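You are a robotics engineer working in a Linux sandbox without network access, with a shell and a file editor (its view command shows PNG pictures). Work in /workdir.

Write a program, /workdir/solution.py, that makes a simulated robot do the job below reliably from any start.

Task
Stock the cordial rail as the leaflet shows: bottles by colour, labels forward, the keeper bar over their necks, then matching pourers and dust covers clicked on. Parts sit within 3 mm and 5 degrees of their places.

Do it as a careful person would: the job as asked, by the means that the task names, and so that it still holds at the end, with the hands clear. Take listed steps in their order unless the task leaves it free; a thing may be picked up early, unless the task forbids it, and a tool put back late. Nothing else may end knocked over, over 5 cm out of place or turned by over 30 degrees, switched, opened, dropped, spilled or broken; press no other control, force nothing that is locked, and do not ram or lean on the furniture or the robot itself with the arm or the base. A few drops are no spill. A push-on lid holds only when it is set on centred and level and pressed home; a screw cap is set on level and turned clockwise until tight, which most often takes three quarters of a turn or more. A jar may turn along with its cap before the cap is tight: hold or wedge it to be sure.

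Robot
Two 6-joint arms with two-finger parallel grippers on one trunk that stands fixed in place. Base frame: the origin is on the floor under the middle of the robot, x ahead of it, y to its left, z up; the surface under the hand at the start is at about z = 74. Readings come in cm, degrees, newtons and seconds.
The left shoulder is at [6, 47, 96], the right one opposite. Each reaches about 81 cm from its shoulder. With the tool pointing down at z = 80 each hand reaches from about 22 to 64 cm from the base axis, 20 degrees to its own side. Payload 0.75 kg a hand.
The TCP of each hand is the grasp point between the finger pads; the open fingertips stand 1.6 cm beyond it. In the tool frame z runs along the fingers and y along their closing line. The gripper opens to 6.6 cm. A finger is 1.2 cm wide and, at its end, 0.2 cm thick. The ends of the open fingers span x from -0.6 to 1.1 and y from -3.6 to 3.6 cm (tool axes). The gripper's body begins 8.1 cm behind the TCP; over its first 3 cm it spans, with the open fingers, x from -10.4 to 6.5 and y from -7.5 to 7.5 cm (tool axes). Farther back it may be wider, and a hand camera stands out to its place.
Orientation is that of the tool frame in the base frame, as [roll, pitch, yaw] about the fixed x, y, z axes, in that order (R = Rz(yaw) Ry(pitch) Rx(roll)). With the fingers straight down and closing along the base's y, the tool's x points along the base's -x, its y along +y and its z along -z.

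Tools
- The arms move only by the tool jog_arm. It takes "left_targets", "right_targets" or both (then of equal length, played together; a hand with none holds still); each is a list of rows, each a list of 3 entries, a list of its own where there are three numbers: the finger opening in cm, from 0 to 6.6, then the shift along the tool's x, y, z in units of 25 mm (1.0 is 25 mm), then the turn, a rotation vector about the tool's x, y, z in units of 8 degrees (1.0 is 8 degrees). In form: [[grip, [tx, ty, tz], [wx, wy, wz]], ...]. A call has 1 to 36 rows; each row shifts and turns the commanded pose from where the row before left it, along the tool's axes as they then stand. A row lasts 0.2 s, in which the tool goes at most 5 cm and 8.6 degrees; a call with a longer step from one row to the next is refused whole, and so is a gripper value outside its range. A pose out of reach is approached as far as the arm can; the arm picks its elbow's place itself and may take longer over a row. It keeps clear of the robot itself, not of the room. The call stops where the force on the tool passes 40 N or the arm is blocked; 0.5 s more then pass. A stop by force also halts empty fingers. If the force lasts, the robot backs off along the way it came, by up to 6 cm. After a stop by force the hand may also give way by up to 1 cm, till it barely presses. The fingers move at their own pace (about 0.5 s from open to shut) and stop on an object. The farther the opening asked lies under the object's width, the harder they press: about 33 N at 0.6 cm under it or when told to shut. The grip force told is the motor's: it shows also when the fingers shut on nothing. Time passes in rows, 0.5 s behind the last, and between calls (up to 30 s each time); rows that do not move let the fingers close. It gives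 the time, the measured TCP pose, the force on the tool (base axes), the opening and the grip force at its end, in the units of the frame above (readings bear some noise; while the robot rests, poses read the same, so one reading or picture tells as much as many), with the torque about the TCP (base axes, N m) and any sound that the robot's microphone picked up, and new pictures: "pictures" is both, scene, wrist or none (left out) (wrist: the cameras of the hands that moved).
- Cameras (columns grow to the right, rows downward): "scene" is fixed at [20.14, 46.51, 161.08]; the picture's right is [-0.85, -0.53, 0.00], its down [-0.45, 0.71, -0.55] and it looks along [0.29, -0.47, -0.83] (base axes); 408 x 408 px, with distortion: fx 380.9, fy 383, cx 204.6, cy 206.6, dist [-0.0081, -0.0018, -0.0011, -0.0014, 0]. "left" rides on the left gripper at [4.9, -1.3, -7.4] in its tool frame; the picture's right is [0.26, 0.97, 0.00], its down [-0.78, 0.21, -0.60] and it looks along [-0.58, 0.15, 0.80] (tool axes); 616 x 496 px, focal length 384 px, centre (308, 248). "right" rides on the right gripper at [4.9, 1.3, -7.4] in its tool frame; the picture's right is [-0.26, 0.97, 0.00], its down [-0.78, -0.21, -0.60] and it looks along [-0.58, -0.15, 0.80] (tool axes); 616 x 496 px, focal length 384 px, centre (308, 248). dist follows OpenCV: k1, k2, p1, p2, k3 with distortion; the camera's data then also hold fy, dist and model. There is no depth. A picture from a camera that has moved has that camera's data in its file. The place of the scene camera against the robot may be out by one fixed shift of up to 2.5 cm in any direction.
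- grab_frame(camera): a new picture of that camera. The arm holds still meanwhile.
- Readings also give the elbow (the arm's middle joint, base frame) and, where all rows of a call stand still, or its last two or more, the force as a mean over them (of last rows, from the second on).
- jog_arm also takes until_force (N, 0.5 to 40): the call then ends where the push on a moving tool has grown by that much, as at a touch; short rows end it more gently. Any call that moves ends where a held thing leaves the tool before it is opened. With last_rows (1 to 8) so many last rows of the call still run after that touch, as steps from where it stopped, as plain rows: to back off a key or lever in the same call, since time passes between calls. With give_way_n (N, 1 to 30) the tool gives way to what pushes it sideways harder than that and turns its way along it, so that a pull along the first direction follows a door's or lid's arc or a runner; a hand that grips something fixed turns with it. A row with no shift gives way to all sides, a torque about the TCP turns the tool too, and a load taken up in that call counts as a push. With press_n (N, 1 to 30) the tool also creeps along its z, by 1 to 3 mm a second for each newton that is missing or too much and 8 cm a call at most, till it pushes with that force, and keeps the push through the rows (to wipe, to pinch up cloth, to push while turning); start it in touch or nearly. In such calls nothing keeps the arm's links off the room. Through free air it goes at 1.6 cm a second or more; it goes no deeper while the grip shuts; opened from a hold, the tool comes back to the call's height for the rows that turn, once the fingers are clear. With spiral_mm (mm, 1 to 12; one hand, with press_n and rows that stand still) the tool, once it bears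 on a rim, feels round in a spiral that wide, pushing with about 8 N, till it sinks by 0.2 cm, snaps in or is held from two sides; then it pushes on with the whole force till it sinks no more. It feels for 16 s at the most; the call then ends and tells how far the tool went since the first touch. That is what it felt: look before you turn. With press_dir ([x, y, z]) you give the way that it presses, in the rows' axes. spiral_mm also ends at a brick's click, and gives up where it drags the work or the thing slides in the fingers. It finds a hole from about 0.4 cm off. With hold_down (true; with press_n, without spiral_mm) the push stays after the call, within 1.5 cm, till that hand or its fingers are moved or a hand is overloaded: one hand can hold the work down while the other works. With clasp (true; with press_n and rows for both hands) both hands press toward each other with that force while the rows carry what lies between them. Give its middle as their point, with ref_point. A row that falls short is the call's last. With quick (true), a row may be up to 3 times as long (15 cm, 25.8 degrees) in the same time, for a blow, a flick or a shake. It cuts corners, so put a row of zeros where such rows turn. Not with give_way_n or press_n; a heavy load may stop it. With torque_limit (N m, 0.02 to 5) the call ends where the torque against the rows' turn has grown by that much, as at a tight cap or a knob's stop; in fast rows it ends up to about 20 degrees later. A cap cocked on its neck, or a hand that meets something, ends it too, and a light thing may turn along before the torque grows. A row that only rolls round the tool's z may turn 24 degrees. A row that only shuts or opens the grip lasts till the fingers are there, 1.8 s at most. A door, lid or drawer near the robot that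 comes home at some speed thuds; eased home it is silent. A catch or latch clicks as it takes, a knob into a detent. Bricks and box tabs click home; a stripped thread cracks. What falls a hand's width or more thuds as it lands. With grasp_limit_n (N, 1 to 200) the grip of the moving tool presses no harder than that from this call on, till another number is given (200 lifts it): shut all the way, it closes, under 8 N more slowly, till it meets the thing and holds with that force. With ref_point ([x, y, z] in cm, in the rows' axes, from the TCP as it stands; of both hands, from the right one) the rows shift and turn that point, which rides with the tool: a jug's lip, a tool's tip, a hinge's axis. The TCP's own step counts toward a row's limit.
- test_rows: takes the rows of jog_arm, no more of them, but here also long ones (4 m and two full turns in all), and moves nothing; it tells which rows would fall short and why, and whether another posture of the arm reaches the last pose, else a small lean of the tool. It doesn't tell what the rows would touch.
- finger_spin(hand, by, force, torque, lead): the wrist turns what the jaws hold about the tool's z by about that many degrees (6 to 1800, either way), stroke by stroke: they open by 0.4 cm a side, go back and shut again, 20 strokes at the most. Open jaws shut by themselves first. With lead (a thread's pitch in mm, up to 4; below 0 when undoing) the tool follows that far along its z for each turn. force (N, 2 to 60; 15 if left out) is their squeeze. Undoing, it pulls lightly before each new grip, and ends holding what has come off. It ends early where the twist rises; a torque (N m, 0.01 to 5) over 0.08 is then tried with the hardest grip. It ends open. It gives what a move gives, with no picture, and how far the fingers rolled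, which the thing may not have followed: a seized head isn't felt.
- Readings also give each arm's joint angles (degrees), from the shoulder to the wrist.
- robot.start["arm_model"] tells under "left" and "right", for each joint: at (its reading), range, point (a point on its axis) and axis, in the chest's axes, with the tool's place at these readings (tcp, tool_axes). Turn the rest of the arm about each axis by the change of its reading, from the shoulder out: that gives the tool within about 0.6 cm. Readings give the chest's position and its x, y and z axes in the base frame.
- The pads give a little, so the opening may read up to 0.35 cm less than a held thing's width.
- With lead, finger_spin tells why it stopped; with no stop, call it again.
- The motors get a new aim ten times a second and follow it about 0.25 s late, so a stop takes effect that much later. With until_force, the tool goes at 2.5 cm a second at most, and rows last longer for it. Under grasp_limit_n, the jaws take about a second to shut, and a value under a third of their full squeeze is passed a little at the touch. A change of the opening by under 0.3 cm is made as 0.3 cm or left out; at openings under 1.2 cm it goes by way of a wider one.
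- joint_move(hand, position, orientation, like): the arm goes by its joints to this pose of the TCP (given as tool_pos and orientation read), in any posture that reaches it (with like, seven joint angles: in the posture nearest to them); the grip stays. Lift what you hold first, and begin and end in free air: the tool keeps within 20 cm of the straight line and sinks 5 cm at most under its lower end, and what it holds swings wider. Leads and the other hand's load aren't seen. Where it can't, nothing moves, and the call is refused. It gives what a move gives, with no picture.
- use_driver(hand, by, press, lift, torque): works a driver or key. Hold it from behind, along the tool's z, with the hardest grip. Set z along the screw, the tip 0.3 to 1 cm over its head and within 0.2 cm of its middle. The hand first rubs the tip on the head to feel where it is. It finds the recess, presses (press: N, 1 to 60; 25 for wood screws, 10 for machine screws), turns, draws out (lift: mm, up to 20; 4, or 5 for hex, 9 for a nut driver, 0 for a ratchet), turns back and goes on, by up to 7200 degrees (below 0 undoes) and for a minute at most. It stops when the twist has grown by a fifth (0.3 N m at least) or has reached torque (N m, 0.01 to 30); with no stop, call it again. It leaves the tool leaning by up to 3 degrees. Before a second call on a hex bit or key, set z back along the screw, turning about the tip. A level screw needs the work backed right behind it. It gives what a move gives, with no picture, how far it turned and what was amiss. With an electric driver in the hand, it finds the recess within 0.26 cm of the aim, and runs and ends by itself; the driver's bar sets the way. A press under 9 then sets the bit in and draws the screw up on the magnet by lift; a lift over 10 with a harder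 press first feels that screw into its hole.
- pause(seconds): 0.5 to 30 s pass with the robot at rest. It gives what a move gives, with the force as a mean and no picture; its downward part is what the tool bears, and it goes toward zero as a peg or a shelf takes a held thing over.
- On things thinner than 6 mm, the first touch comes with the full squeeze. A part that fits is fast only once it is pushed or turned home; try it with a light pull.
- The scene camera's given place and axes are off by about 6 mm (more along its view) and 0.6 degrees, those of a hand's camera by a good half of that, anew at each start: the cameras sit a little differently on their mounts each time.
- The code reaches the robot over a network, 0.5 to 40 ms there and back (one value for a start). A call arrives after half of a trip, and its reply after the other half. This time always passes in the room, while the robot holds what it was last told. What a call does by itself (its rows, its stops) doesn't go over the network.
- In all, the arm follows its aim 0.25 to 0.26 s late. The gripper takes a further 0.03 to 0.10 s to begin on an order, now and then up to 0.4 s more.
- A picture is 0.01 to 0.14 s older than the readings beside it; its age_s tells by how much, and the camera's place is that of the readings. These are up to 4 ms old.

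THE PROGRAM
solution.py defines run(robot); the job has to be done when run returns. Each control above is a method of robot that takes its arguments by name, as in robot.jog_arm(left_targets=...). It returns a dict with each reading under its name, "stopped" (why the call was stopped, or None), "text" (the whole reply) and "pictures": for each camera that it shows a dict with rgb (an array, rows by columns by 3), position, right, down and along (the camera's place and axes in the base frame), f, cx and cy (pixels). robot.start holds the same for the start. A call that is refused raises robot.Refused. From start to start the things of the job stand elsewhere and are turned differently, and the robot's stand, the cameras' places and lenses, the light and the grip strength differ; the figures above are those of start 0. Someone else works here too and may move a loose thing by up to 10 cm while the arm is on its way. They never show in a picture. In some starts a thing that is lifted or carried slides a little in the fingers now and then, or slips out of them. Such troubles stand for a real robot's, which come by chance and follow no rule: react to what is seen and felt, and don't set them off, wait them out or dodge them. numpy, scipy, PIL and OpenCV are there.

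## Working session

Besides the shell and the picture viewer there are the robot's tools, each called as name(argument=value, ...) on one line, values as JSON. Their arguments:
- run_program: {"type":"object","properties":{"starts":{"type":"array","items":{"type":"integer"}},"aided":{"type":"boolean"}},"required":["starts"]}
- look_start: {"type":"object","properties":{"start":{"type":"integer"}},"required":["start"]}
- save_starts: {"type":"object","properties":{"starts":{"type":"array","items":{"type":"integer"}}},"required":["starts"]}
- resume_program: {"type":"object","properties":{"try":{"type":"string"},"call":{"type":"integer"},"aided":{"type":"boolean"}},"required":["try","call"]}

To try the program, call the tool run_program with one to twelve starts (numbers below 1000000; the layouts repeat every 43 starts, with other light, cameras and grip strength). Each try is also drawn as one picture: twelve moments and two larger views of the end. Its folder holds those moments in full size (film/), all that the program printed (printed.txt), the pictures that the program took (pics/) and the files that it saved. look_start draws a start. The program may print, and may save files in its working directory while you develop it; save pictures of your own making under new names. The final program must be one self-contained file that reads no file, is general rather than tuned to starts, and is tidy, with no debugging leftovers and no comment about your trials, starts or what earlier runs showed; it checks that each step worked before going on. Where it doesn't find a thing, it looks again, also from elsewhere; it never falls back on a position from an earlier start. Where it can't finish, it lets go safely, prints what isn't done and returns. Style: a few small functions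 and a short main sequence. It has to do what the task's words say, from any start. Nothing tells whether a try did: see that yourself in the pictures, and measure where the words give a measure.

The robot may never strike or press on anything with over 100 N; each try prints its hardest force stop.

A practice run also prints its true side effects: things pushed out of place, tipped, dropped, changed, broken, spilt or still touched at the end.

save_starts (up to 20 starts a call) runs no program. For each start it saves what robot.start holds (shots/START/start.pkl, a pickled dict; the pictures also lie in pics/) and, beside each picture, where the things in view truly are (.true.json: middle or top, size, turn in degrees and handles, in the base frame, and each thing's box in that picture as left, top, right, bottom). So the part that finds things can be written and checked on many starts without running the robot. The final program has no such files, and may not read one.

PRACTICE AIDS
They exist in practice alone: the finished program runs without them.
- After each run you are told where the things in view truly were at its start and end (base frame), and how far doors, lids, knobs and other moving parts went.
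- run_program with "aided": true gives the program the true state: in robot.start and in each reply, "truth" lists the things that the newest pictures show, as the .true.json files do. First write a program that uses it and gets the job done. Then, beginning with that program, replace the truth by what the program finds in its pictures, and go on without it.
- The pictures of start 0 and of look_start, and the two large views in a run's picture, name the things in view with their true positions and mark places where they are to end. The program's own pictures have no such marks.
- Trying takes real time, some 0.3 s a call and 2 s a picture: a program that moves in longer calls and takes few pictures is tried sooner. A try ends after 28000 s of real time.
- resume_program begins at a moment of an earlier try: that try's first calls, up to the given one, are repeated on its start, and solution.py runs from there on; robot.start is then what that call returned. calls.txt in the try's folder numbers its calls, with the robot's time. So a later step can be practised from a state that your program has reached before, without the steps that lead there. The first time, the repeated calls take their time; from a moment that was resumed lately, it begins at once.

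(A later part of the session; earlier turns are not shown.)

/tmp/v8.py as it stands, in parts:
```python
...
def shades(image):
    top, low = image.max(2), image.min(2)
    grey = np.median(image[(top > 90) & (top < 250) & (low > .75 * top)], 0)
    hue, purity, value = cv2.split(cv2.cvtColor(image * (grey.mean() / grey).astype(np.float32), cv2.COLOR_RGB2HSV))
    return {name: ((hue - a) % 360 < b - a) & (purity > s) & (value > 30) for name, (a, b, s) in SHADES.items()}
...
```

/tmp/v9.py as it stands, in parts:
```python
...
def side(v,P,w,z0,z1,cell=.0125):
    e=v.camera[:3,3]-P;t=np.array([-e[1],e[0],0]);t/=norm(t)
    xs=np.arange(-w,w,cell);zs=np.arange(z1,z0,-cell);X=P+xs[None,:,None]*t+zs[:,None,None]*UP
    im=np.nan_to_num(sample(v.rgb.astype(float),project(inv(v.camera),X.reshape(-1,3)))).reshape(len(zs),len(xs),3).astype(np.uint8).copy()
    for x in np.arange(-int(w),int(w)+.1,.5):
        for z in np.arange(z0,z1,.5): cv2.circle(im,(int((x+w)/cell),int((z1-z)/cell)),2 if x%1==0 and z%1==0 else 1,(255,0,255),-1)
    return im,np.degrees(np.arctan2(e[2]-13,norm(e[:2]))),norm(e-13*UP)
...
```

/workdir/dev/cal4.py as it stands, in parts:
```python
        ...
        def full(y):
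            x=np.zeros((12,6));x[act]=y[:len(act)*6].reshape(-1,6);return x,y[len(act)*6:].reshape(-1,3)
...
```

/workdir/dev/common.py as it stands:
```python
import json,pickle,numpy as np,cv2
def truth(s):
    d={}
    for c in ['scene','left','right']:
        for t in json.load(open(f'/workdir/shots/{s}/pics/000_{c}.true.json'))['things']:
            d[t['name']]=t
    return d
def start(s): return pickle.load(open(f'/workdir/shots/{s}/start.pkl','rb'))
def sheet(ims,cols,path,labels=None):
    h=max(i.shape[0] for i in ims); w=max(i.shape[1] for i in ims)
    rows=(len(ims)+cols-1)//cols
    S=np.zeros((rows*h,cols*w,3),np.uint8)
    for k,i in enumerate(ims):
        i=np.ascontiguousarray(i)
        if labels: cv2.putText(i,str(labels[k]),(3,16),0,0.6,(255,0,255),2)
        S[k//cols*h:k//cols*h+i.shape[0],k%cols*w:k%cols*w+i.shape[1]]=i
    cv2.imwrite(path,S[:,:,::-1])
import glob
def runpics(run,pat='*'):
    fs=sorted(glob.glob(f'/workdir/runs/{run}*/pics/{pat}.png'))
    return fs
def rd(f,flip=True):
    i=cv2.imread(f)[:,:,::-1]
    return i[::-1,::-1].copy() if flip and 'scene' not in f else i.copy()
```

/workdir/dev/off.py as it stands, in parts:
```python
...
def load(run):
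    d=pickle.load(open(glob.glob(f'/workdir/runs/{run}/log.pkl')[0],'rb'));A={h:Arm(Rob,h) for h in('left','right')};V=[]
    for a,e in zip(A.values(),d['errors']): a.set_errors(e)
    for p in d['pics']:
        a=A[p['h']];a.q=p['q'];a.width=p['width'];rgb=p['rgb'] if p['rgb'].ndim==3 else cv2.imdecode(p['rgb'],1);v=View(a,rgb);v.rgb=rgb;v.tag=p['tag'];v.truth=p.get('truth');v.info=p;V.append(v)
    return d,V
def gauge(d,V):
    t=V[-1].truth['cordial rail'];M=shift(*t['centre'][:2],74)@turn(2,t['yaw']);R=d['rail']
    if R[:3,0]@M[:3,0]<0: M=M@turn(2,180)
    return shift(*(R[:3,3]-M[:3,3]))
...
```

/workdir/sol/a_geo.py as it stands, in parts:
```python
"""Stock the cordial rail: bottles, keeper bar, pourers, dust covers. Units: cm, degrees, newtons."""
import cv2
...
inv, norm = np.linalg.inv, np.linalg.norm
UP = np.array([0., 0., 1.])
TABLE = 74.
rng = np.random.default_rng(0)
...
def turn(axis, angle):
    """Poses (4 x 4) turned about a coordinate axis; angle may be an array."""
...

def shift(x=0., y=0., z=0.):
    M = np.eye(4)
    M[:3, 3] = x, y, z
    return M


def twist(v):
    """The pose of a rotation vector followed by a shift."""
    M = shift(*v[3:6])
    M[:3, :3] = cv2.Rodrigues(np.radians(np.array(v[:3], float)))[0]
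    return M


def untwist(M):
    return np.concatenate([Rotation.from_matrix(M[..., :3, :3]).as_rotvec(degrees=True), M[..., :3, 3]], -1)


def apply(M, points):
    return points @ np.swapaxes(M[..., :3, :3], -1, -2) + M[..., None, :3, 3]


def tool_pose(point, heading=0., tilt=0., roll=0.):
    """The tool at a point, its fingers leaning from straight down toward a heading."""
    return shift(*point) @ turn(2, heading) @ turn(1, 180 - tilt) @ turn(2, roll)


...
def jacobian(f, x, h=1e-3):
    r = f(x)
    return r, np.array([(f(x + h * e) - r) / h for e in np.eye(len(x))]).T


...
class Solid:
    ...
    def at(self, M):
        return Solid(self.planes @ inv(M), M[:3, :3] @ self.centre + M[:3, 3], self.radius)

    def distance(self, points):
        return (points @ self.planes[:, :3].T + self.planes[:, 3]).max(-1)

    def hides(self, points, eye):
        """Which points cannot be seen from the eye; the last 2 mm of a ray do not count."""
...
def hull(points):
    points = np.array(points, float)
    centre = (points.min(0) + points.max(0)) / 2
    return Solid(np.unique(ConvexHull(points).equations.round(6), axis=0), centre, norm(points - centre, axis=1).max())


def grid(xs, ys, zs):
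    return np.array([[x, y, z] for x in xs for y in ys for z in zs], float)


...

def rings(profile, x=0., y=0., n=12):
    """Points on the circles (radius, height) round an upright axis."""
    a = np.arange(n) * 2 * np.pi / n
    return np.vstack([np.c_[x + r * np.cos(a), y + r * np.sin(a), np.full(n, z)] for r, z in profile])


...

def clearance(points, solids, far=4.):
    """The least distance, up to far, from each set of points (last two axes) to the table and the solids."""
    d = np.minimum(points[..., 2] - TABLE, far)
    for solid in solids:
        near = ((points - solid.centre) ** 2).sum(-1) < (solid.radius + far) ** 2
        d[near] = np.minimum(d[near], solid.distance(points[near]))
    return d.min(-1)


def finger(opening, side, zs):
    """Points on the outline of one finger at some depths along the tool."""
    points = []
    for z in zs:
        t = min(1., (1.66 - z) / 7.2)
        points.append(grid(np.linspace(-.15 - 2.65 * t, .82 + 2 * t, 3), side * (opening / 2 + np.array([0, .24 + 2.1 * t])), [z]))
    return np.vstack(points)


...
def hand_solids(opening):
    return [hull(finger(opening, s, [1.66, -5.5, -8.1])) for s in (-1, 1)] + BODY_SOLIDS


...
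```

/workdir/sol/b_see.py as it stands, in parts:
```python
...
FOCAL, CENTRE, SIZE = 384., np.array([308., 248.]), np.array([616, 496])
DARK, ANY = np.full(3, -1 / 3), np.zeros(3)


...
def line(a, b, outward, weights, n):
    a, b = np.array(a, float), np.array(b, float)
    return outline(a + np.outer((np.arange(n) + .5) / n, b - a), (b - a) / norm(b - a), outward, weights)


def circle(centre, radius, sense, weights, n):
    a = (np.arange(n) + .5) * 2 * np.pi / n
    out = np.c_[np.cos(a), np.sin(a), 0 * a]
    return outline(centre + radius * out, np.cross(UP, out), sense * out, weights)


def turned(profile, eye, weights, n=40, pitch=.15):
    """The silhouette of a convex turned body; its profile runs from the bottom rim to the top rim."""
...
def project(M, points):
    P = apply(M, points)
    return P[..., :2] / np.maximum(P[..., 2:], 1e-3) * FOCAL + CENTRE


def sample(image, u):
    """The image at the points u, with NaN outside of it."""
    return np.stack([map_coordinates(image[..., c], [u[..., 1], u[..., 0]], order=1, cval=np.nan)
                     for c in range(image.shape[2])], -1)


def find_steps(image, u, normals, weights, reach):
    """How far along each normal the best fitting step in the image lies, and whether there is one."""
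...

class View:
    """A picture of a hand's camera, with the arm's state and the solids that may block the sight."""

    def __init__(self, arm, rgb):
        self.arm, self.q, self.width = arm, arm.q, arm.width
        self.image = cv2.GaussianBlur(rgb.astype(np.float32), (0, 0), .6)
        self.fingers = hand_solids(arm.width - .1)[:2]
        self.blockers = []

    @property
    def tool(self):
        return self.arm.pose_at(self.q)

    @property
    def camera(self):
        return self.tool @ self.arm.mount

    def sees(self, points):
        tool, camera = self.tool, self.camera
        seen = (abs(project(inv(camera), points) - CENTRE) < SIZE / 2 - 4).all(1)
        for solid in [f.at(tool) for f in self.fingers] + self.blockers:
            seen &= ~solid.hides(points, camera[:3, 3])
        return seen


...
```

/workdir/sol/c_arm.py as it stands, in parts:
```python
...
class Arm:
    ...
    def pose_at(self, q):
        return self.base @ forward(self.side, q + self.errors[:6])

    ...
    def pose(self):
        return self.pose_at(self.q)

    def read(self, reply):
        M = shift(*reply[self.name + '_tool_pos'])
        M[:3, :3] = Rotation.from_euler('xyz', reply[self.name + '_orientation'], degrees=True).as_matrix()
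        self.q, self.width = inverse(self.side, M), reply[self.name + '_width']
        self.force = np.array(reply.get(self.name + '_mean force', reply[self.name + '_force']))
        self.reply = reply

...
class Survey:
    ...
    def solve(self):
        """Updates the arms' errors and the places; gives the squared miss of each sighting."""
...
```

View /workdir/tmp/a.png

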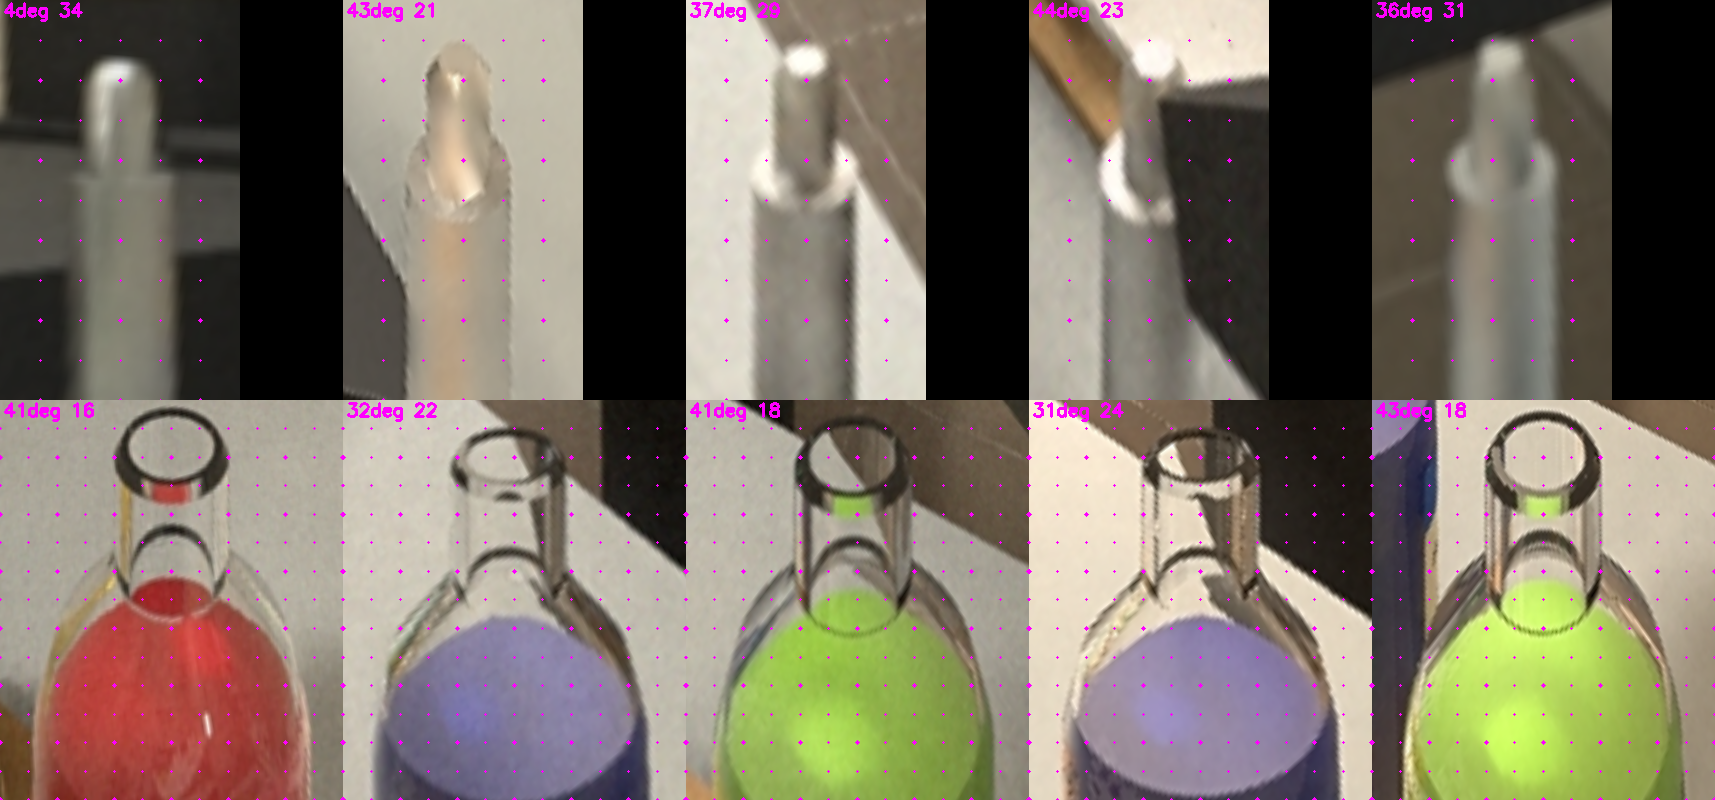

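```bash
cd /workdir/sol; mkdir -p ../dev/old; cp *.py ../dev/old/; python3 - <<'E'
import re
s=open('a_geo.py').read()
a=s.index('def clearance');b=s.index('def finger(')
s=s[:a]+'''def clearance(points, solids, far=3.):
    """The least distance, up to far, from each set of points (last two axes) to the solids."""
    low, high = points.min(-2), points.max(-2)
    least = np.full(len(points), far)
    for solid in solids:
        near = norm(np.clip(solid.centre, low, high) - solid.centre, axis=-1) < solid.radius + far
        if near.any():
            least[near] = np.minimum(least[near], solid.distance(points[near]).min(-1))
    return least


'''+s[b:]
s=s.replace('''def tool_pose(point''','''def at(points):
    """Upright poses at points."""
    M = np.tile(np.eye(4), np.shape(points)[:-1] + (1, 1))
    M[..., :3, 3] = points
    return M


def tool_pose(point''').replace("return shift(*point) @ turn(2, heading)","return at(point) @ turn(2, heading)")
s=s.replace('''def shift(x=0., y=0., z=0.):
    M = np.eye(4)
    M[:3, 3] = x, y, z
    return M
''','''def shift(x=0., y=0., z=0.):
    """Shifted poses; x, y and z may be arrays."""
    xyz = np.stack(np.broadcast_arrays(x, y, z), -1)
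    M = np.tile(np.eye(4), xyz.shape[:-1] + (1, 1))
    M[..., :3, 3] = xyz
    return M
''')
a=s.index('def at(points)');b=s.index('def tool_pose');s=s[:a]+s[b:]
s=s.replace("return at(point) @","return shift(*point) @")
s=s.replace('''def rings(profile, x=0., y=0., n=12):''','''def rings(profile, x=0., y=0., n=10):''')
open('a_geo.py','w').write(s)

s=open('b_see.py').read()
a=s.index('class View');s=s[:a]+'''def shades(image):
    """For each shade where the picture has it, once its colour cast is taken out."""
    top, low = image.max(2), image.min(2)
    greys = np.vstack([image[(top > 90) & (top < 250) & (low > .75 * top)], np.ones(3)])
    grey = np.median(greys, 0).astype(np.float32)
    hue, purity, value = cv2.split(cv2.cvtColor(image * (grey.mean() / grey), cv2.COLOR_RGB2HSV))
    masks = {name: ((hue - a) % 360 < b - a) & (purity > least) & (value > 35) for name, (a, b, least) in SHADES.items()}
    return {name: cv2.morphologyEx(mask.astype(np.uint8), cv2.MORPH_CLOSE, np.ones((7, 7))) for name, mask in masks.items()}


class View:
    """A picture of a hand's camera, with the arm's state and the solids that block the sight in it."""

    def __init__(self, arm, rgb, blockers=()):
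        self.arm, self.q = arm, arm.q
        self.image = cv2.GaussianBlur(rgb.astype(np.float32), (0, 0), .6)
        self.shades = shades(self.image)
        self.fingers, self.blockers = hand_solids(arm.width - .1)[:2], list(blockers)

    @property
    def tool(self):
        return self.arm.pose_at(self.q)

    @property
    def camera(self):
        return self.tool @ self.arm.mount

    def sees(self, points, blockers=()):
        tool = self.tool
        return visible(tool @ self.arm.mount, points, [f.at(tool) for f in self.fingers] + self.blockers + list(blockers))

    def has(self, shade, points):
        u = np.clip(project(inv(self.camera), points).round(), 0, SIZE - 1).astype(int)
        return self.shades[shade][u[..., 1], u[..., 0]]

    def ground(self, image, z):
        """An image of this view laid onto a level plane, on the cells of GROUND; NaN where it is not seen."""
        points = GROUND.reshape(-1, 3) + z * UP
        values = sample(image[..., None].astype(np.float32), project(inv(self.camera), points))[:, 0]
        return np.where(self.sees(points), values, np.nan).reshape(GROUND.shape[:2])


def visible(camera, points, solids):
    """Which points a camera has in its picture, with none of the solids before them."""
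    eye = camera[:3, 3]
    seen = (abs(project(inv(camera), points) - CENTRE) < SIZE / 2 - 4).all(1)
    if seen.any():
        middle = points[seen].mean(0)
        ray, radius = middle - eye, norm(points[seen] - middle, axis=1).max()
        for solid in solids:
            t = np.clip((solid.centre - eye) @ ray / (ray @ ray), 0, 1)
            if norm(eye + t * ray - solid.centre) < solid.radius + radius:
                seen[seen] = ~solid.hides(points[seen], eye)
    return seen


class Fit:
    """Moves a pose till the outline that edges(eye) gives lies on the steps in the views.

    spread tells how far the pose may be off, as a turn and a shift along the axes of frame (else its own).
    """

    def __init__(self, views, edges, pose, spread, reach=16, blockers=(), frame=None):
        self.pose, self.bias = pose, 0.
        F = np.eye(4) if frame is None else inv(pose) @ frame
        A = jacobian(lambda v: np.r_[untwist(inv(F) @ twist(v) @ F), v[6]], np.zeros(7))[1]
        prior = A.T @ np.diag(np.r_[spread, .3] ** -2.) @ A
        for r in [r for r in (40, 30, 22, 16, 11, 7, 5, 3, 2, 2) if r <= reach]:
            found = [self.match(view, edges, r, blockers) for view in views]
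            for _ in range(3):
                J, miss, ok = (np.concatenate(a) for a in zip(*[self.linearise(*f) for f in found]))
                w = ok / (1 + (4 * miss / r) ** 2) ** 2 / (r / 3) ** 2
                H = J.T @ (J * w[:, None])
                step = np.linalg.solve(H + prior, J.T @ (w * miss) + prior @ np.r_[untwist(inv(pose) @ self.pose), self.bias])
                self.pose, self.bias = self.pose @ twist(-step), self.bias - step[6]
        self.count = int((ok & (abs(miss) < 1.2)).sum())
        self.share = self.count / max(len(ok), 1)
        self.information = H[:6, :6] - np.outer(H[6, :6], H[6, :6]) / (H[6, 6] + prior[6, 6])

    def match(self, view, edges, reach, blockers):
        to_camera = inv(view.camera)
        M = to_camera @ self.pose
        E = edges(inv(M)[:3, 3])
        E = E[view.sees(apply(self.pose, E[:, :3]), blockers)]
        u = project(M, E[:, :3])
        along, out = (project(M, E[:, :3] + .01 * E[:, k:k + 3]) - u for k in (3, 6))
        n = along[:, ::-1] * [1, -1]
        n *= (np.sign((n * out).sum(1)) / (norm(n, axis=1) + 1e-12))[:, None]
        d, ok = find_steps(view.image, u, n, E[:, 9:], reach)
        return to_camera, E[:, :3], u + n * d[:, None], n, ok

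    def linearise(self, to_camera, X, targets, n, ok):
        M = to_camera @ self.pose
        P = apply(M, X)
        g = (np.c_[n, -(n * P[:, :2]).sum(1) / P[:, 2]] * FOCAL / P[:, 2:]) @ M[:3, :3]
        miss = ((project(M, X) - targets) * n).sum(1) + self.bias
        return np.c_[np.radians(np.cross(X, g)), g, np.ones(len(X))], miss, ok


def best_place(evidence, template, yaws):
    """The level pose at which template(x, y) agrees best with the evidence on the cells of GROUND."""
    r = np.arange(-20, 20.01, CELL)
    x, y = np.meshgrid(r, r, indexing='ij')
    places = []
    for yaw in yaws:
        c, s = np.cos(np.radians(yaw)), np.sin(np.radians(yaw))
        kernel = template(c * x + s * y, c * y - s * x).astype(np.float32)
        score = cv2.filter2D(np.nan_to_num(evidence).astype(np.float32), -1, kernel, borderType=cv2.BORDER_CONSTANT)
        places.append((score.max(), *GROUND.reshape(-1, 3)[score.argmax()], yaw))
    _, x, y, z, yaw = max(places)
    return shift(x, y, z) @ turn(2, yaw)
'''
s=s.replace('''DARK, ANY = np.full(3, -1 / 3), np.zeros(3)
''','''DARK, ANY, WARM = np.full(3, -1 / 3), np.zeros(3), np.array([.6, 0, -.6])
SHADES = dict(red=(-20, 14, .36), yellow=(41, 66, .58), green=(75, 150, .33), blue=(200, 260, .28), wood=(18, 66, .25))
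CELL = .5
GROUND = grid(np.arange(22, 78, CELL), np.arange(-50, 50, CELL), [TABLE]).reshape(112, 200, 3)
''')
open('b_see.py','w').write(s)
E
git mv 2>/dev/null; mv c_arm.py d_arm.py
cat > c_things.py <<'E'

# ------------------------------------------------------------------- things

SOCKETS = dict(green=-9.3, red=-3.1, yellow=3.1, blue=9.3)
HUES = dict(green=[-.5, .7, -.2], red=[.7, -.7, 0], yellow=[0, .6, -.6], blue=[-.6, 0, .6])
CREAM = dict(green=[.4, 0, .6], red=[0, .5, .5], yellow=[0, 0, 1], blue=[.5, .5, 0])
POSTS = 13.7


class Thing:
    """Something on the table, made of convex pieces. Its pose is None till it is found."""
    spread = [.2, .2, 3, .5, .5, .05]

    def __init__(self, name, pieces):
        self.name, self.pose, self.holder = name, None, None
        self.shape, self.points = [hull(piece) for piece in pieces], np.vstack(pieces)

    def solids(self):
        return [] if self.pose is None else [solid.at(self.pose) for solid in self.shape]

    def is_seen(self, fit):
        return fit.count > 60 and fit.share > .6


def slab_edges(eye, x, y, low, high, weights):
    """The silhouette of a block with half sizes x and y, seen from above."""
    rows = []
    for s in (-1, 1):
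        a, b = (low if s * eye[1] > y else high), (low if s * eye[0] > x else high)
        rows += [line([-x, s * y, a], [x, s * y, a], [0, s, 0], weights, int(4 * x)),
                 line([s * x, -y, b], [s * x, y, b], [s, 0, 0], weights, int(4 * y))]
    return rows


class Rail(Thing):
    """Its front, with the coloured tags, is on its -y side."""

    def __init__(self):
        posts = [rings([(.65, z) for z in np.arange(3, 13, 1.4)] + [(.4, 14.25)], x, n=6) for x in (-POSTS, POSTS)]
        super().__init__('rail', [grid([-14.9, 14.9], [-3.6, 3.6], [0, 3])] + posts)

    def edges(self, eye):
        rows = []
        for x in SOCKETS.values():
            for z, other in ((3, .9), (.9, 3)):
                rim = circle([x, 0, z], 2.5, 1, -DARK, 40)
                behind = rim[:, :3] + (eye - rim[:, :3]) * (other - z) / (eye[2] - z)
                rows.append(rim[norm(behind[:, :2] - [x, 0], axis=1) < 2.25])
        E = np.vstack(slab_edges(eye, 14.8, 3.4, 3, 3, DARK))
        return np.vstack(rows + [E[((eye - E[:, :3]) * E[:, 6:9]).sum(1) < -1]])

    def guesses(self, views):
        def template(x, y):
            block = (abs(x) < 14.8) & (abs(y) < 3.4)
            sockets = np.hypot(abs(abs(x) - 6.2) - 3.1, y) < 2.5
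            return 2. * (block & ~sockets) - (~block & (abs(x) < 17) & (abs(y) < 6))
        greys = [view.ground(view.image.max(2), 3) for view in views]
        dark = np.nansum([np.clip((.6 - grey / np.nanpercentile(grey, 70)) * 5, -1, 1) for grey in greys], 0)
        M = best_place(dark, template, range(0, 180, 3))
        return [M if self.pose is None or M[:3, 0] @ self.pose[:3, 0] > 0 else M @ turn(2, 180)]

    def front_votes(self, view):
        """Positive where the view shows the tags on the front or none on the back, negative the other way round."""
        votes = 0
        for sense, M in ((1, self.pose), (-1, self.pose @ turn(2, 180))):
            eye = (inv(M) @ view.camera)[:3, 3]
            for colour, x in SOCKETS.items():
                tag = apply(M, grid(x + np.linspace(-2, 2, 9), [-3.45], [1.2, 1.7, 2.2]))
                if -eye[1] - 3.4 > .25 * norm(eye) and view.sees(tag).all():
                    votes += sense * (2 if view.has(colour, tag).mean() > .2 else -1)
        return votes


class Board(Thing):
    """The board for the pourers (in a strip), the covers (on pegs) and the bar (on its +y side)."""
    HOLDERS, BAR = (-9, -3, 3, 9), shift(0, 6.5, 2)

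    def __init__(self):
        pegs = [rings([(.3, .8), (.3, 1.4), (.3, 2)], x, -6.2, n=6) for x in self.HOLDERS]
        rests = [grid([x - .5, x + .5], [4.1, 8.9], [.8, 2.3]) for x in (-6.2, 6.2)]
        super().__init__('board', [grid([-15, 15], [-9, 9], [0, .8]), grid([-12, 12], [-1.6, 1.6], [.8, 2.8])] + pegs + rests)

    def edges(self, eye):
        E = np.vstack(slab_edges(eye, 15, 9, 0, .8, WARM))
        return E[E[:, 1] < 4]

    def guesses(self, views):
        def template(x, y):
            plate = (abs(x) < 15) & (abs(y) < 9)
            return 2. * (plate & (y < 4)) - (~plate & (abs(x) < 18) & (abs(y) < 12)) - (plate & (y > 4.5)) * (self.pose is None)
        wood = np.nansum([2 * view.ground(view.shades['wood'], .8) - 1 for view in views], 0)
        turned_by = 0 if self.pose is None else untwist(self.pose)[2]
        return [best_place(wood, template, turned_by + (np.arange(0, 360, 4) if self.pose is None else np.arange(-60, 61, 4)))]

    def height_at(self, x, y):
        """The height of what a loose part lies on at these places."""
        if self.pose is None:
            return TABLE + 0 * x
        P = apply(inv(self.pose), np.c_[x, y, 0 * x])
        return TABLE + .8 * ((abs(P[:, 0]) < 15) & (abs(P[:, 1]) < 9))


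class Bar(Thing):
    HOLES = [(x, 1.25) for x in SOCKETS.values()] + [(-POSTS, .48), (POSTS, .48)]

    def __init__(self):
        super().__init__('keeper bar', [grid(np.linspace(-14.7, 14.7, 21), [-1.9, 0, 1.9], [0, .5])])

    def edges(self, eye):
        z = .5 * (eye[2] > 0)
        E = np.vstack([circle([x, 0, z], r, -1, ANY, int(28 * r)) for x, r in self.HOLES])
        near = ((eye - E[:, :3]) * E[:, 6:9]).sum(1) < 0
        sides = np.vstack(slab_edges(eye, 14.7, 1.9, z, z, ANY))
        return np.vstack([E[near], sides[((eye - sides[:, :3]) * sides[:, 6:9]).sum(1) < 0]])


class Turned(Thing):
    """A coloured thing that is round about its z axis, which starts at its foot."""
    spread = [8, 8, .1, .5, .5, .5]

    def __init__(self, name, colour, profiles, painted):
        super().__init__(f'{colour} {name}', [rings(profile) for profile in profiles])
        self.colour, self.painted = colour, np.array(painted, float)

    def is_seen(self, fit):
        return fit.count > 25 and fit.share > .55

    def guesses(self, views, board):
        """Of many ways to rest where the pictures have its colour, some that fill that colour best."""
        seeds = []
        for view in views:
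            rows, columns = np.nonzero(view.shades[self.colour])
            for k in rng.integers(len(rows), size=min(len(rows), 8000 // len(views))):
                seeds.append([(columns[k] - CENTRE[0]) / FOCAL, (rows[k] - CENTRE[1]) / FOCAL, 1])
        return seeds


class Bottle(Turned):
    """Its label is on its -y side."""
    spread = [.3, .3, 10, .5, .5, .1]

    def __init__(self, colour):
        super().__init__('bottle', colour, [[(2.4, 0), (2.4, 3), (2.4, 6), (2.4, 9.4), (2, 10.6), (1, 11.8)], [(1, 11.8), (1, 14)]],
                         rings([(0.1, 9.4), (1.2, 9.4), (1.9, 9.4), (1.9, 7.5)]))

    def edges(self, eye):
        lip = [turned([(1, 13.77), (.9, 14)], eye, DARK), circle([0, 0, 14], .75, -1, DARK, 30)]
        body = turned([(2.4, .6), (2.4, 9.2)], eye, ANY, pitch=.3)
        return np.vstack(lip + [body[abs(body[:, 5]) > .5], self.label(eye)])

    def label(self, eye):
        weights = CREAM[self.colour]
        rows = [circle([0, 0, z], 2.41, 1, weights, 72) for z in (3.3, 7.1)]
        rows[0][:, 6:9], rows[1][:, 6:9] = -UP, UP
        for s in (-1, 1):
            foot = 2.41 * np.array([s * .866, -.5, 0])
            rows.append(line(foot + 3.4 * UP, foot + 7 * UP, [s * .5, .866, 0], weights, 20))
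        E = np.vstack(rows)
        facing = (E[:, :2] * (eye[:2] - E[:, :2])).sum(1) / 2.41 > .35 * norm(eye[:2] - E[:, :2], axis=1)
        return E[facing & (E[:, 1] < -1.2) & (norm(eye[:2]) > .25 * abs(eye[2] - 5) + 2.4)]


class Pourer(Turned):
    PLUG, COLLAR, SPOUT = [(.52, 0), (.68, .3), (.68, 1.7)], [(1.36, 1.7), (1.36, 2.78), (1.25, 2.9)], [(.34, 2.9), (.23, 6.3)]

    def __init__(self, colour):
        super().__init__('pourer', colour, [self.PLUG, self.COLLAR, self.SPOUT], rings([(1.1, 1.95), (1.1, 2.65)]))

    def edges(self, eye):
        plug, collar, spout = turned(self.PLUG, eye, DARK, 16), turned(self.COLLAR, eye, HUES[self.colour]), turned(self.SPOUT, eye, ANY, 8, .3)
        ends = np.vstack([plug[plug[:, 2] < 1.69], spout[spout[:, 2] > 2.91]])
        return np.vstack([collar[~self.shape[0].hides(collar[:, :3], eye)], ends[~self.shape[1].hides(ends[:, :3], eye)]])


class Cover(Turned):
    PROFILE = [(.78, 0), (.62, 3.5), (.44, 4.15)]

    def __init__(self, colour):
        super().__init__('dust cover', colour, [self.PROFILE], rings([(.45, z) for z in (.4, 1.4, 2.4, 3.4)] + [(.15, 3.9)], n=4))

    def edges(self, eye):
        return turned(self.PROFILE, eye, HUES[self.colour], 20)
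E
python3 - <<'E'
s=open('/workdir/sol/c_things.py').read()
a=s.index('    def guesses(self, views, board):');b=s.index('class Bottle')
s=s[:a]+'''    def guesses(self, views, board):
        """Of many ways to rest where the pictures have its colour, some that fill that colour best."""
        poses = np.concatenate([self.resting(view, board, 12000 // len(views)) for view in views])
        points = apply(poses, self.painted).reshape(-1, 3)
        score = np.zeros(len(poses))
        for view in views:
            seen = view.sees(points)
            score += (seen * (1.5 * view.has(self.colour, points) - 1)).reshape(len(poses), -1).sum(1)
        ends, chosen = apply(poses, self.points[[0, -1]] * UP), []
        while len(chosen) < 10 and len(poses) and score.max() > 0:
            best = score.argmax()
            chosen.append(poses[best])
            score[norm(ends - ends[best], axis=2).max(1) < 1.3] = 0
        return chosen

    def resting(self, view, board, n):
        """Random poses, standing or lying, whose coloured middle shows near that colour in a view."""
        pixels = np.argwhere(view.shades[self.colour])[:, ::-1]
        n = min(n, 10 * len(pixels))
        rays = np.c_[(pixels[rng.integers(max(len(pixels), 1), size=n)] - CENTRE) / FOCAL, np.ones(n)] @ view.camera[:3, :3].T
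        tilt, height = np.array(self.RESTS)[rng.integers(len(self.RESTS), size=n)].T
        eye, z = view.camera[:3, 3], TABLE + height
        for _ in range(2):
            x, y, _ = (eye + rays * ((z - eye[2]) / rays[:, 2])[:, None]).T
            z = board.height_at(x, y) + height
        poses = shift(x, y, z) @ turn(2, rng.uniform(0, 360, n)) @ turn(1, tilt) @ shift(z=-self.painted[:, 2].mean())
        return poses[(rays[:, 2] < 0) & (x > 20) & (x < 75) & (y > -44) & (y < 70)]


'''+s[b:]
s=s.replace('''    """A coloured thing that is round about its z axis, which starts at its foot."""''','''    """A coloured thing that is round about its z axis, which starts at its foot.

    RESTS lists the ways it may rest: its tilt and the height of its coloured middle.
    """''')
s=s.replace('''    spread = [.3, .3, 10, .5, .5, .1]
''','''    spread, RESTS = [.3, .3, 10, .5, .5, .1], [(0, 9.7)]
''')
s=s.replace('''(.23, 6.3)]
''','''(.23, 6.3)]
    RESTS = [(0, 2.65), (93, 1.38), (93, 1.38), (93, 1.38), (70, 1.5), (115, 1.5)]
''')
s=s.replace('''(.44, 4.15)]
''','''(.44, 4.15)]
    RESTS = [(0, 2.3), (93, .68), (93, .68), (93, .68), (93, .68), (75, 1.2), (108, 1.2)]
''')
open('/workdir/sol/c_things.py','w').write(s)
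E
cd ../dev; cat > /tmp/f1.py <<'E'
exec(open('off.py').read())
import time
for r in('017_start1','017_start7'):
    d,V=load(r);G=gauge(d,V);T=V[-1].truth
    rail=Rail();rail.pose=d['rail'];print('votes',[rail.front_votes(v) for v in V[:22]],T['cordial rail']['yaw'],untwist(rail.pose)[2])
    board=Board();vs=V[46:];t0=time.time();M=board.guesses(vs[:1])[0];f=Fit(vs,board.edges,M,[.2,.2,3,1,1,.1],22);board.pose=f.pose
    print('board',untwist(M),untwist(f.pose),T['pourer board']['centre']+G[:3,3],T['pourer board']['yaw'],f.count,f.share,time.time()-t0)
    bar=Bar()
    for v in vs:
        f=Fit([v],bar.edges,board.pose@Board.BAR,[2,2,3,1,1,1],11);print('bar',untwist(inv(board.pose)@f.pose),f.count,round(f.share,2))
        f=Fit([v],board.edges,board.pose,[2,2,3,1,1,1],11);print('  brd',untwist(inv(board.pose)@f.pose),f.count,round(f.share,2))
    for K,suffix,vs in((Pourer,' pourer',V[46:]),(Cover,' dust cover',V[46:]),(Bottle,' cordial bottle',[V[22],V[25],V[28]])):
        for c in SOCKETS:
            th=K(c);t0=time.time();gs=th.guesses(vs,board);t1=time.time()
            fits=sorted([Fit(vs,th.edges,M,th.spread,7 if K!=Bottle else 22) for M in gs],key=lambda f:-f.count*f.share)
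            t=T[(dict(green='apple',red='cherry',yellow='lemon',blue='blueberry')[c] if K==Bottle else c)+suffix]
            print(th.name,t['tilt'],[(f.count,round(f.share,2)) for f in fits[:4]],(fits[0].pose@[0,0,t['size'][2]/2,1])[:3]-t['centre']-G[:3,3],np.degrees(np.arccos(fits[0].pose[2,2])).round(),round(t1-t0,2),round(time.time()-t1,2))
E
python3 /tmp/f1.py
```

```text
votes [4, 4, 4, 0, 0, 0, 0, 4, 3, 0, 0, 0, 0, 4, 3, 0, 0, 3, 4, 0, 4, 0] 108.0 108.40283613807402
board [  0.    0.  -16.   51.5 -13.   74. ] [ -0.01   0.04 -14.77  51.   -12.57  73.98] [ 49.66 -16.47  75.4 ] -90.0 15 0.08379888268156424 0.24249649047851562
bar [ 0.21  0.97 -0.19  0.02  6.71  1.73] 13 0.09
  brd [-1.21  0.11  1.75 -0.07 -0.   -0.11] 6 0.32
bar [-0.03 -0.01 -0.46  0.11  6.75  2.08] 9 0.07
  brd [ 0.56  0.21  1.09 -0.28 -0.04  0.31] 11 0.21
bar [-0.24  0.25 -0.43  0.02  6.7   2.16] 8 0.08
  brd [ 0.8   0.21  1.29 -0.01  0.33  0.1 ] 8 0.14
bar [-0.01 -0.04  0.06 -0.16  6.62  1.98] 6 0.07
  brd [ 0.06 -0.01  0.5   0.12  0.12 -0.07] 4 0.08
green pourer 93 [(173, 0.75), (96, 0.42), (85, 0.36), (72, 0.28)] [ 0.09 -0.05  0.14] 93.0 0.76 0.54
red pourer 93 [(133, 0.41), (107, 0.35), (102, 0.31), (91, 0.29)] [-0.45 -0.42 -0.67] 96.0 0.29 0.46
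yellow pourer 93 [(52, 0.44), (43, 0.26), (42, 0.25), (35, 0.25)] [-18.16  -5.27  -1.22] 122.0 0.22 0.48
blue pourer 0 [(239, 0.83), (104, 0.29), (104, 0.28), (99, 0.26)] [ 0.16 -0.07  0.01] 1.0 0.55 0.54
green dust cover 0 [(78, 0.9), (72, 0.92), (79, 0.83), (64, 0.74)] [-0.72 -0.7  -0.74] 85.0 0.45 0.29
red dust cover 93 [(50, 0.64), (35, 0.45), (34, 0.44), (31, 0.46)] [-6.45 73.86  0.6 ] 80.0 0.46 0.39
yellow dust cover 93 [(93, 0.87), (88, 0.82), (73, 0.72), (72, 0.71)] [ 0.19 -0.15  0.12] 91.0 0.34 0.49
blue dust cover 0 [(134, 0.87), (75, 0.25), (58, 0.23), (53, 0.25)] [ 0.08 -0.01  0.02] 1.0 0.58 0.33
green bottle 0 [(240, 0.81), (109, 0.35), (77, 0.31), (70, 0.32)] [-0.02 -0.01  0.05] 0.0 1.31 0.5
red bottle 0 [(279, 0.85), (114, 0.43), (116, 0.37), (113, 0.32)] [ 0.07 -0.03  0.06] 0.0 1.38 0.36
yellow bottle 0 [(273, 0.89), (277, 0.86), (257, 0.9), (122, 0.29)] [ 0.04 -0.05  0.06] 0.0 1.26 0.44
blue bottle 0 [(303, 0.83), (302, 0.83), (79, 0.2)] [0.04 0.   0.04] 0.0 1.43 0.37
votes [-8, -8, 0, 0, 0, 0, -6, 0, 0, 0, 0, -8, -8, -4, -4, 0, 0, 0, -3, -3, 0, 0] -166.0 13.81023674275569
board [  0.    0.  172.   45.5 -19.   74. ] [  0.17   0.04 173.46  45.84 -19.02  74.  ] [ 46.4 -14.3  75.4] -96.0 92 0.39148936170212767 0.21538400650024414
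bar [ 0.   0.   0.  -0.   6.5  2. ] 0 0.0
  brd [ 0.04 -0.01  0.03 -0.    0.01 -0.  ] 73 0.91
bar [ 0.   0.   0.  -0.   6.5  2. ] 0 0.0
  brd [ 0.13 -0.    0.26  0.   -0.42  0.02] 56 0.97
bar [ 0.   0.   0.  -0.   6.5  2. ] 0 0.0
  brd [ 0.01 -0.01 -0.03 -0.    0.02 -0.01] 1 0.02
bar [ 0.   0.   0.  -0.   6.5  2. ] 0 0.0
  brd [ 0.06  0.07 -0.22 -0.01 -0.12  0.06] 6 0.11
green pourer 0 [(279, 0.8), (84, 0.21), (73, 0.18), (72, 0.18)] [-0.   -0.01 -0.01] 0.0 0.63 0.61
red pourer 93 [(146, 0.71), (107, 0.54), (95, 0.49), (89, 0.46)] [-0.08  0.21 -0.03] 93.0 0.47 0.93
yellow pourer 93 [(70, 0.26), (68, 0.25), (62, 0.24), (61, 0.22)] [-17.99   0.86   0.64] 97.0 0.34 0.61
blue pourer 0 [(263, 0.83), (95, 0.24), (87, 0.21), (82, 0.21)] [-0.06  0.04 -0.02] 1.0 0.8 0.72
green dust cover 93 [(137, 0.93), (104, 0.67), (101, 0.64), (83, 0.48)] [-0.19 -0.02 -0.12] 96.0 0.53 0.38
red dust cover 0 [(39, 0.27), (34, 0.29), (32, 0.24), (27, 0.23)] [-22.36  11.13  -1.17] 78.0 0.75 0.29
yellow dust cover 93 [(140, 0.81), (122, 0.7), (87, 0.51), (71, 0.43)] [0.04 0.08 0.11] 91.0 0.41 0.31
blue dust cover 93 [(85, 0.28), (69, 0.27), (38, 0.44), (30, 0.38)] [-7.72  7.61  1.22] 2.0 0.46 0.34
green bottle 0 [(175, 0.69), (97, 0.4), (99, 0.38), (58, 0.31)] [ 0.09 -0.01  0.01] 0.0 0.94 0.57
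red bottle 0 [(237, 0.78), (151, 0.71), (102, 0.29), (100, 0.29)] [0.11 0.08 0.11] 0.0 0.79 0.57
yellow bottle 0 [(235, 0.72), (147, 0.43), (103, 0.3), (94, 0.23)] [0.18 0.03 0.14] 0.0 0.92 0.49Traceback (most recent call last):
  File "/tmp/f1.py", line 17, in <module>
    print(th.name,t['tilt'],[(f.count,round(f.share,2)) for f in fits[:4]],(fits[0].pose@[0,0,t['size'][2]/2,1])[:3]-t['centre']-G[:3,3],np.degrees(np.arccos(fits[0].pose[2,2])).round(),round(t1-t0,2),round(time.time()-t1,2))
                                                                            ~~~~^^^
IndexError: list index out of range
```

```bash
cd /workdir/runs; ls 007_start24 009_start24; head -30 007_start24/calls.txt | cut -c1-220; head -c 1500 007_start24/printed.txt; echo; head -20 009_start24/calls.txt | cut -c1-200; cd ../dev; python3 -c "
from common import *
print(truth(24)['cordial rail'])"; ls /workdir/runs/009_start24/pics | head -8
```

```text
007_start24:
calls.txt
film
film.png
pics
printed.txt
solution.py

009_start24:
calls.txt
film
film.png
log.pkl
pics
printed.txt
solution.py
1 2.8 s jog_arm
2 4.3 s jog_arm
3 5.3 s jog_arm
4 6.9 s jog_arm
5 8.2 s jog_arm
6 10.0 s jog_arm
7 11.9 s jog_arm
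8 13.5 s jog_arm
9 16.0 s jog_arm
left go [ 47.2  16.6 100. ] err [-0.21  0.    0.05] [0.19 0.31 0.7 ] q [36.5, 32.7, 0.0, 53.4, 0.0, 94.2, -50.8] F [-9.0, 6.5, -3.3] None 2.8
left go [47.2 16.6 84. ] err [ 0.32 -0.53  0.57] [-0.78 -0.52 -0.6 ] q [36.6, 39.2, 0.0, 72.3, 0.3, 67.7, -52.2] F [1.3, -0.6, 1.9] None 4.3
left go [47.2 16.6 76.8] err [-0.08  0.   -0.07] [-0.2  -0.01 -0.4 ] q [36.4, 45.8, 0.0, 76.2, 0.1, 57.8, -52.1] F [-1.7, 0.1, 2.7] None 5.3
mv [0, 0, 0] -> [-0.04  0.14 -0.17] [47.08 16.74 76.56] 1.22 [-3.1, 2.8, 2.8] None
mv [0, 0, 3] -> [-0.74  0.83  0.1 ] [46.34 17.57 76.66] 1.22 [3.1, -3.0, -16.7] None
left go [40. 10. 80.] err [ 2.24  3.8  -3.48] [  3.04   2.18 -13.21] q [42.9, 44.9, 0.0, 78.7, -1.3, 60.0, -9.6] F [-1.7, -1.1, 0.9] stopped in row 6 (left hand): the force on the tool passed its limit at 40 N (the readings are from after the stop); the commanded pose is now the measured one 10.0
mv [0, 0, -3] -> [ 0.04 -0.03 -0.05] [42.28 13.77 76.47] 1.31 [-1.7, 1.4, 1.7] stopped in row 6 (left hand): the force on the tool passed its limit at 42 N (the readings are from after the stop); the commanded pose is now the measured one
mv [0, 0, 0] -> [0.24 0.14 0.03] [42.52 13.91 76.5 ] 4.0 [0.5, 1.1, 0.6] None
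mv [0, 0, 20] -> [-0.2   0.17 18.82] [42.32 14.08 95.32] 4.0 [0.8, 0.0, -3.0] None

1 1.2 s joint_move
2 2.4 s joint_move
3 3.1 s jog_arm
4 5.4 s jog_arm
5 6.2 s jog_arm
6 9.9 s jog_arm
7 11.0 s jog_arm
8 11.0 s grab_frame
9 12.0 s jog_arm
10 18.3 s jog_arm
11 19.5 s jog_arm
12 19.5 s grab_frame
13 20.4 s jog_arm
14 21.8 s jog_arm
15 22.9 s jog_arm
16 22.9 s grab_frame
17 23.8 s jog_arm
18 25.8 s jog_arm
19 26.7 s jog_arm
20 26.7 s grab_frame
{'name': 'cordial rail', 'centre': [47.2, 16.6, 81.1], 'size': [29.6, 7.2, 14.2], 'yaw': -178.0, 'tilt': 0, 'foot_top_z': [74.0, 88.2], 'box': [577, 0, 616, 155]}
000_left.json
000_left.png
000_right.json
000_right.png
000_scene.json
000_scene.png
010_left.json
010_left.png
```

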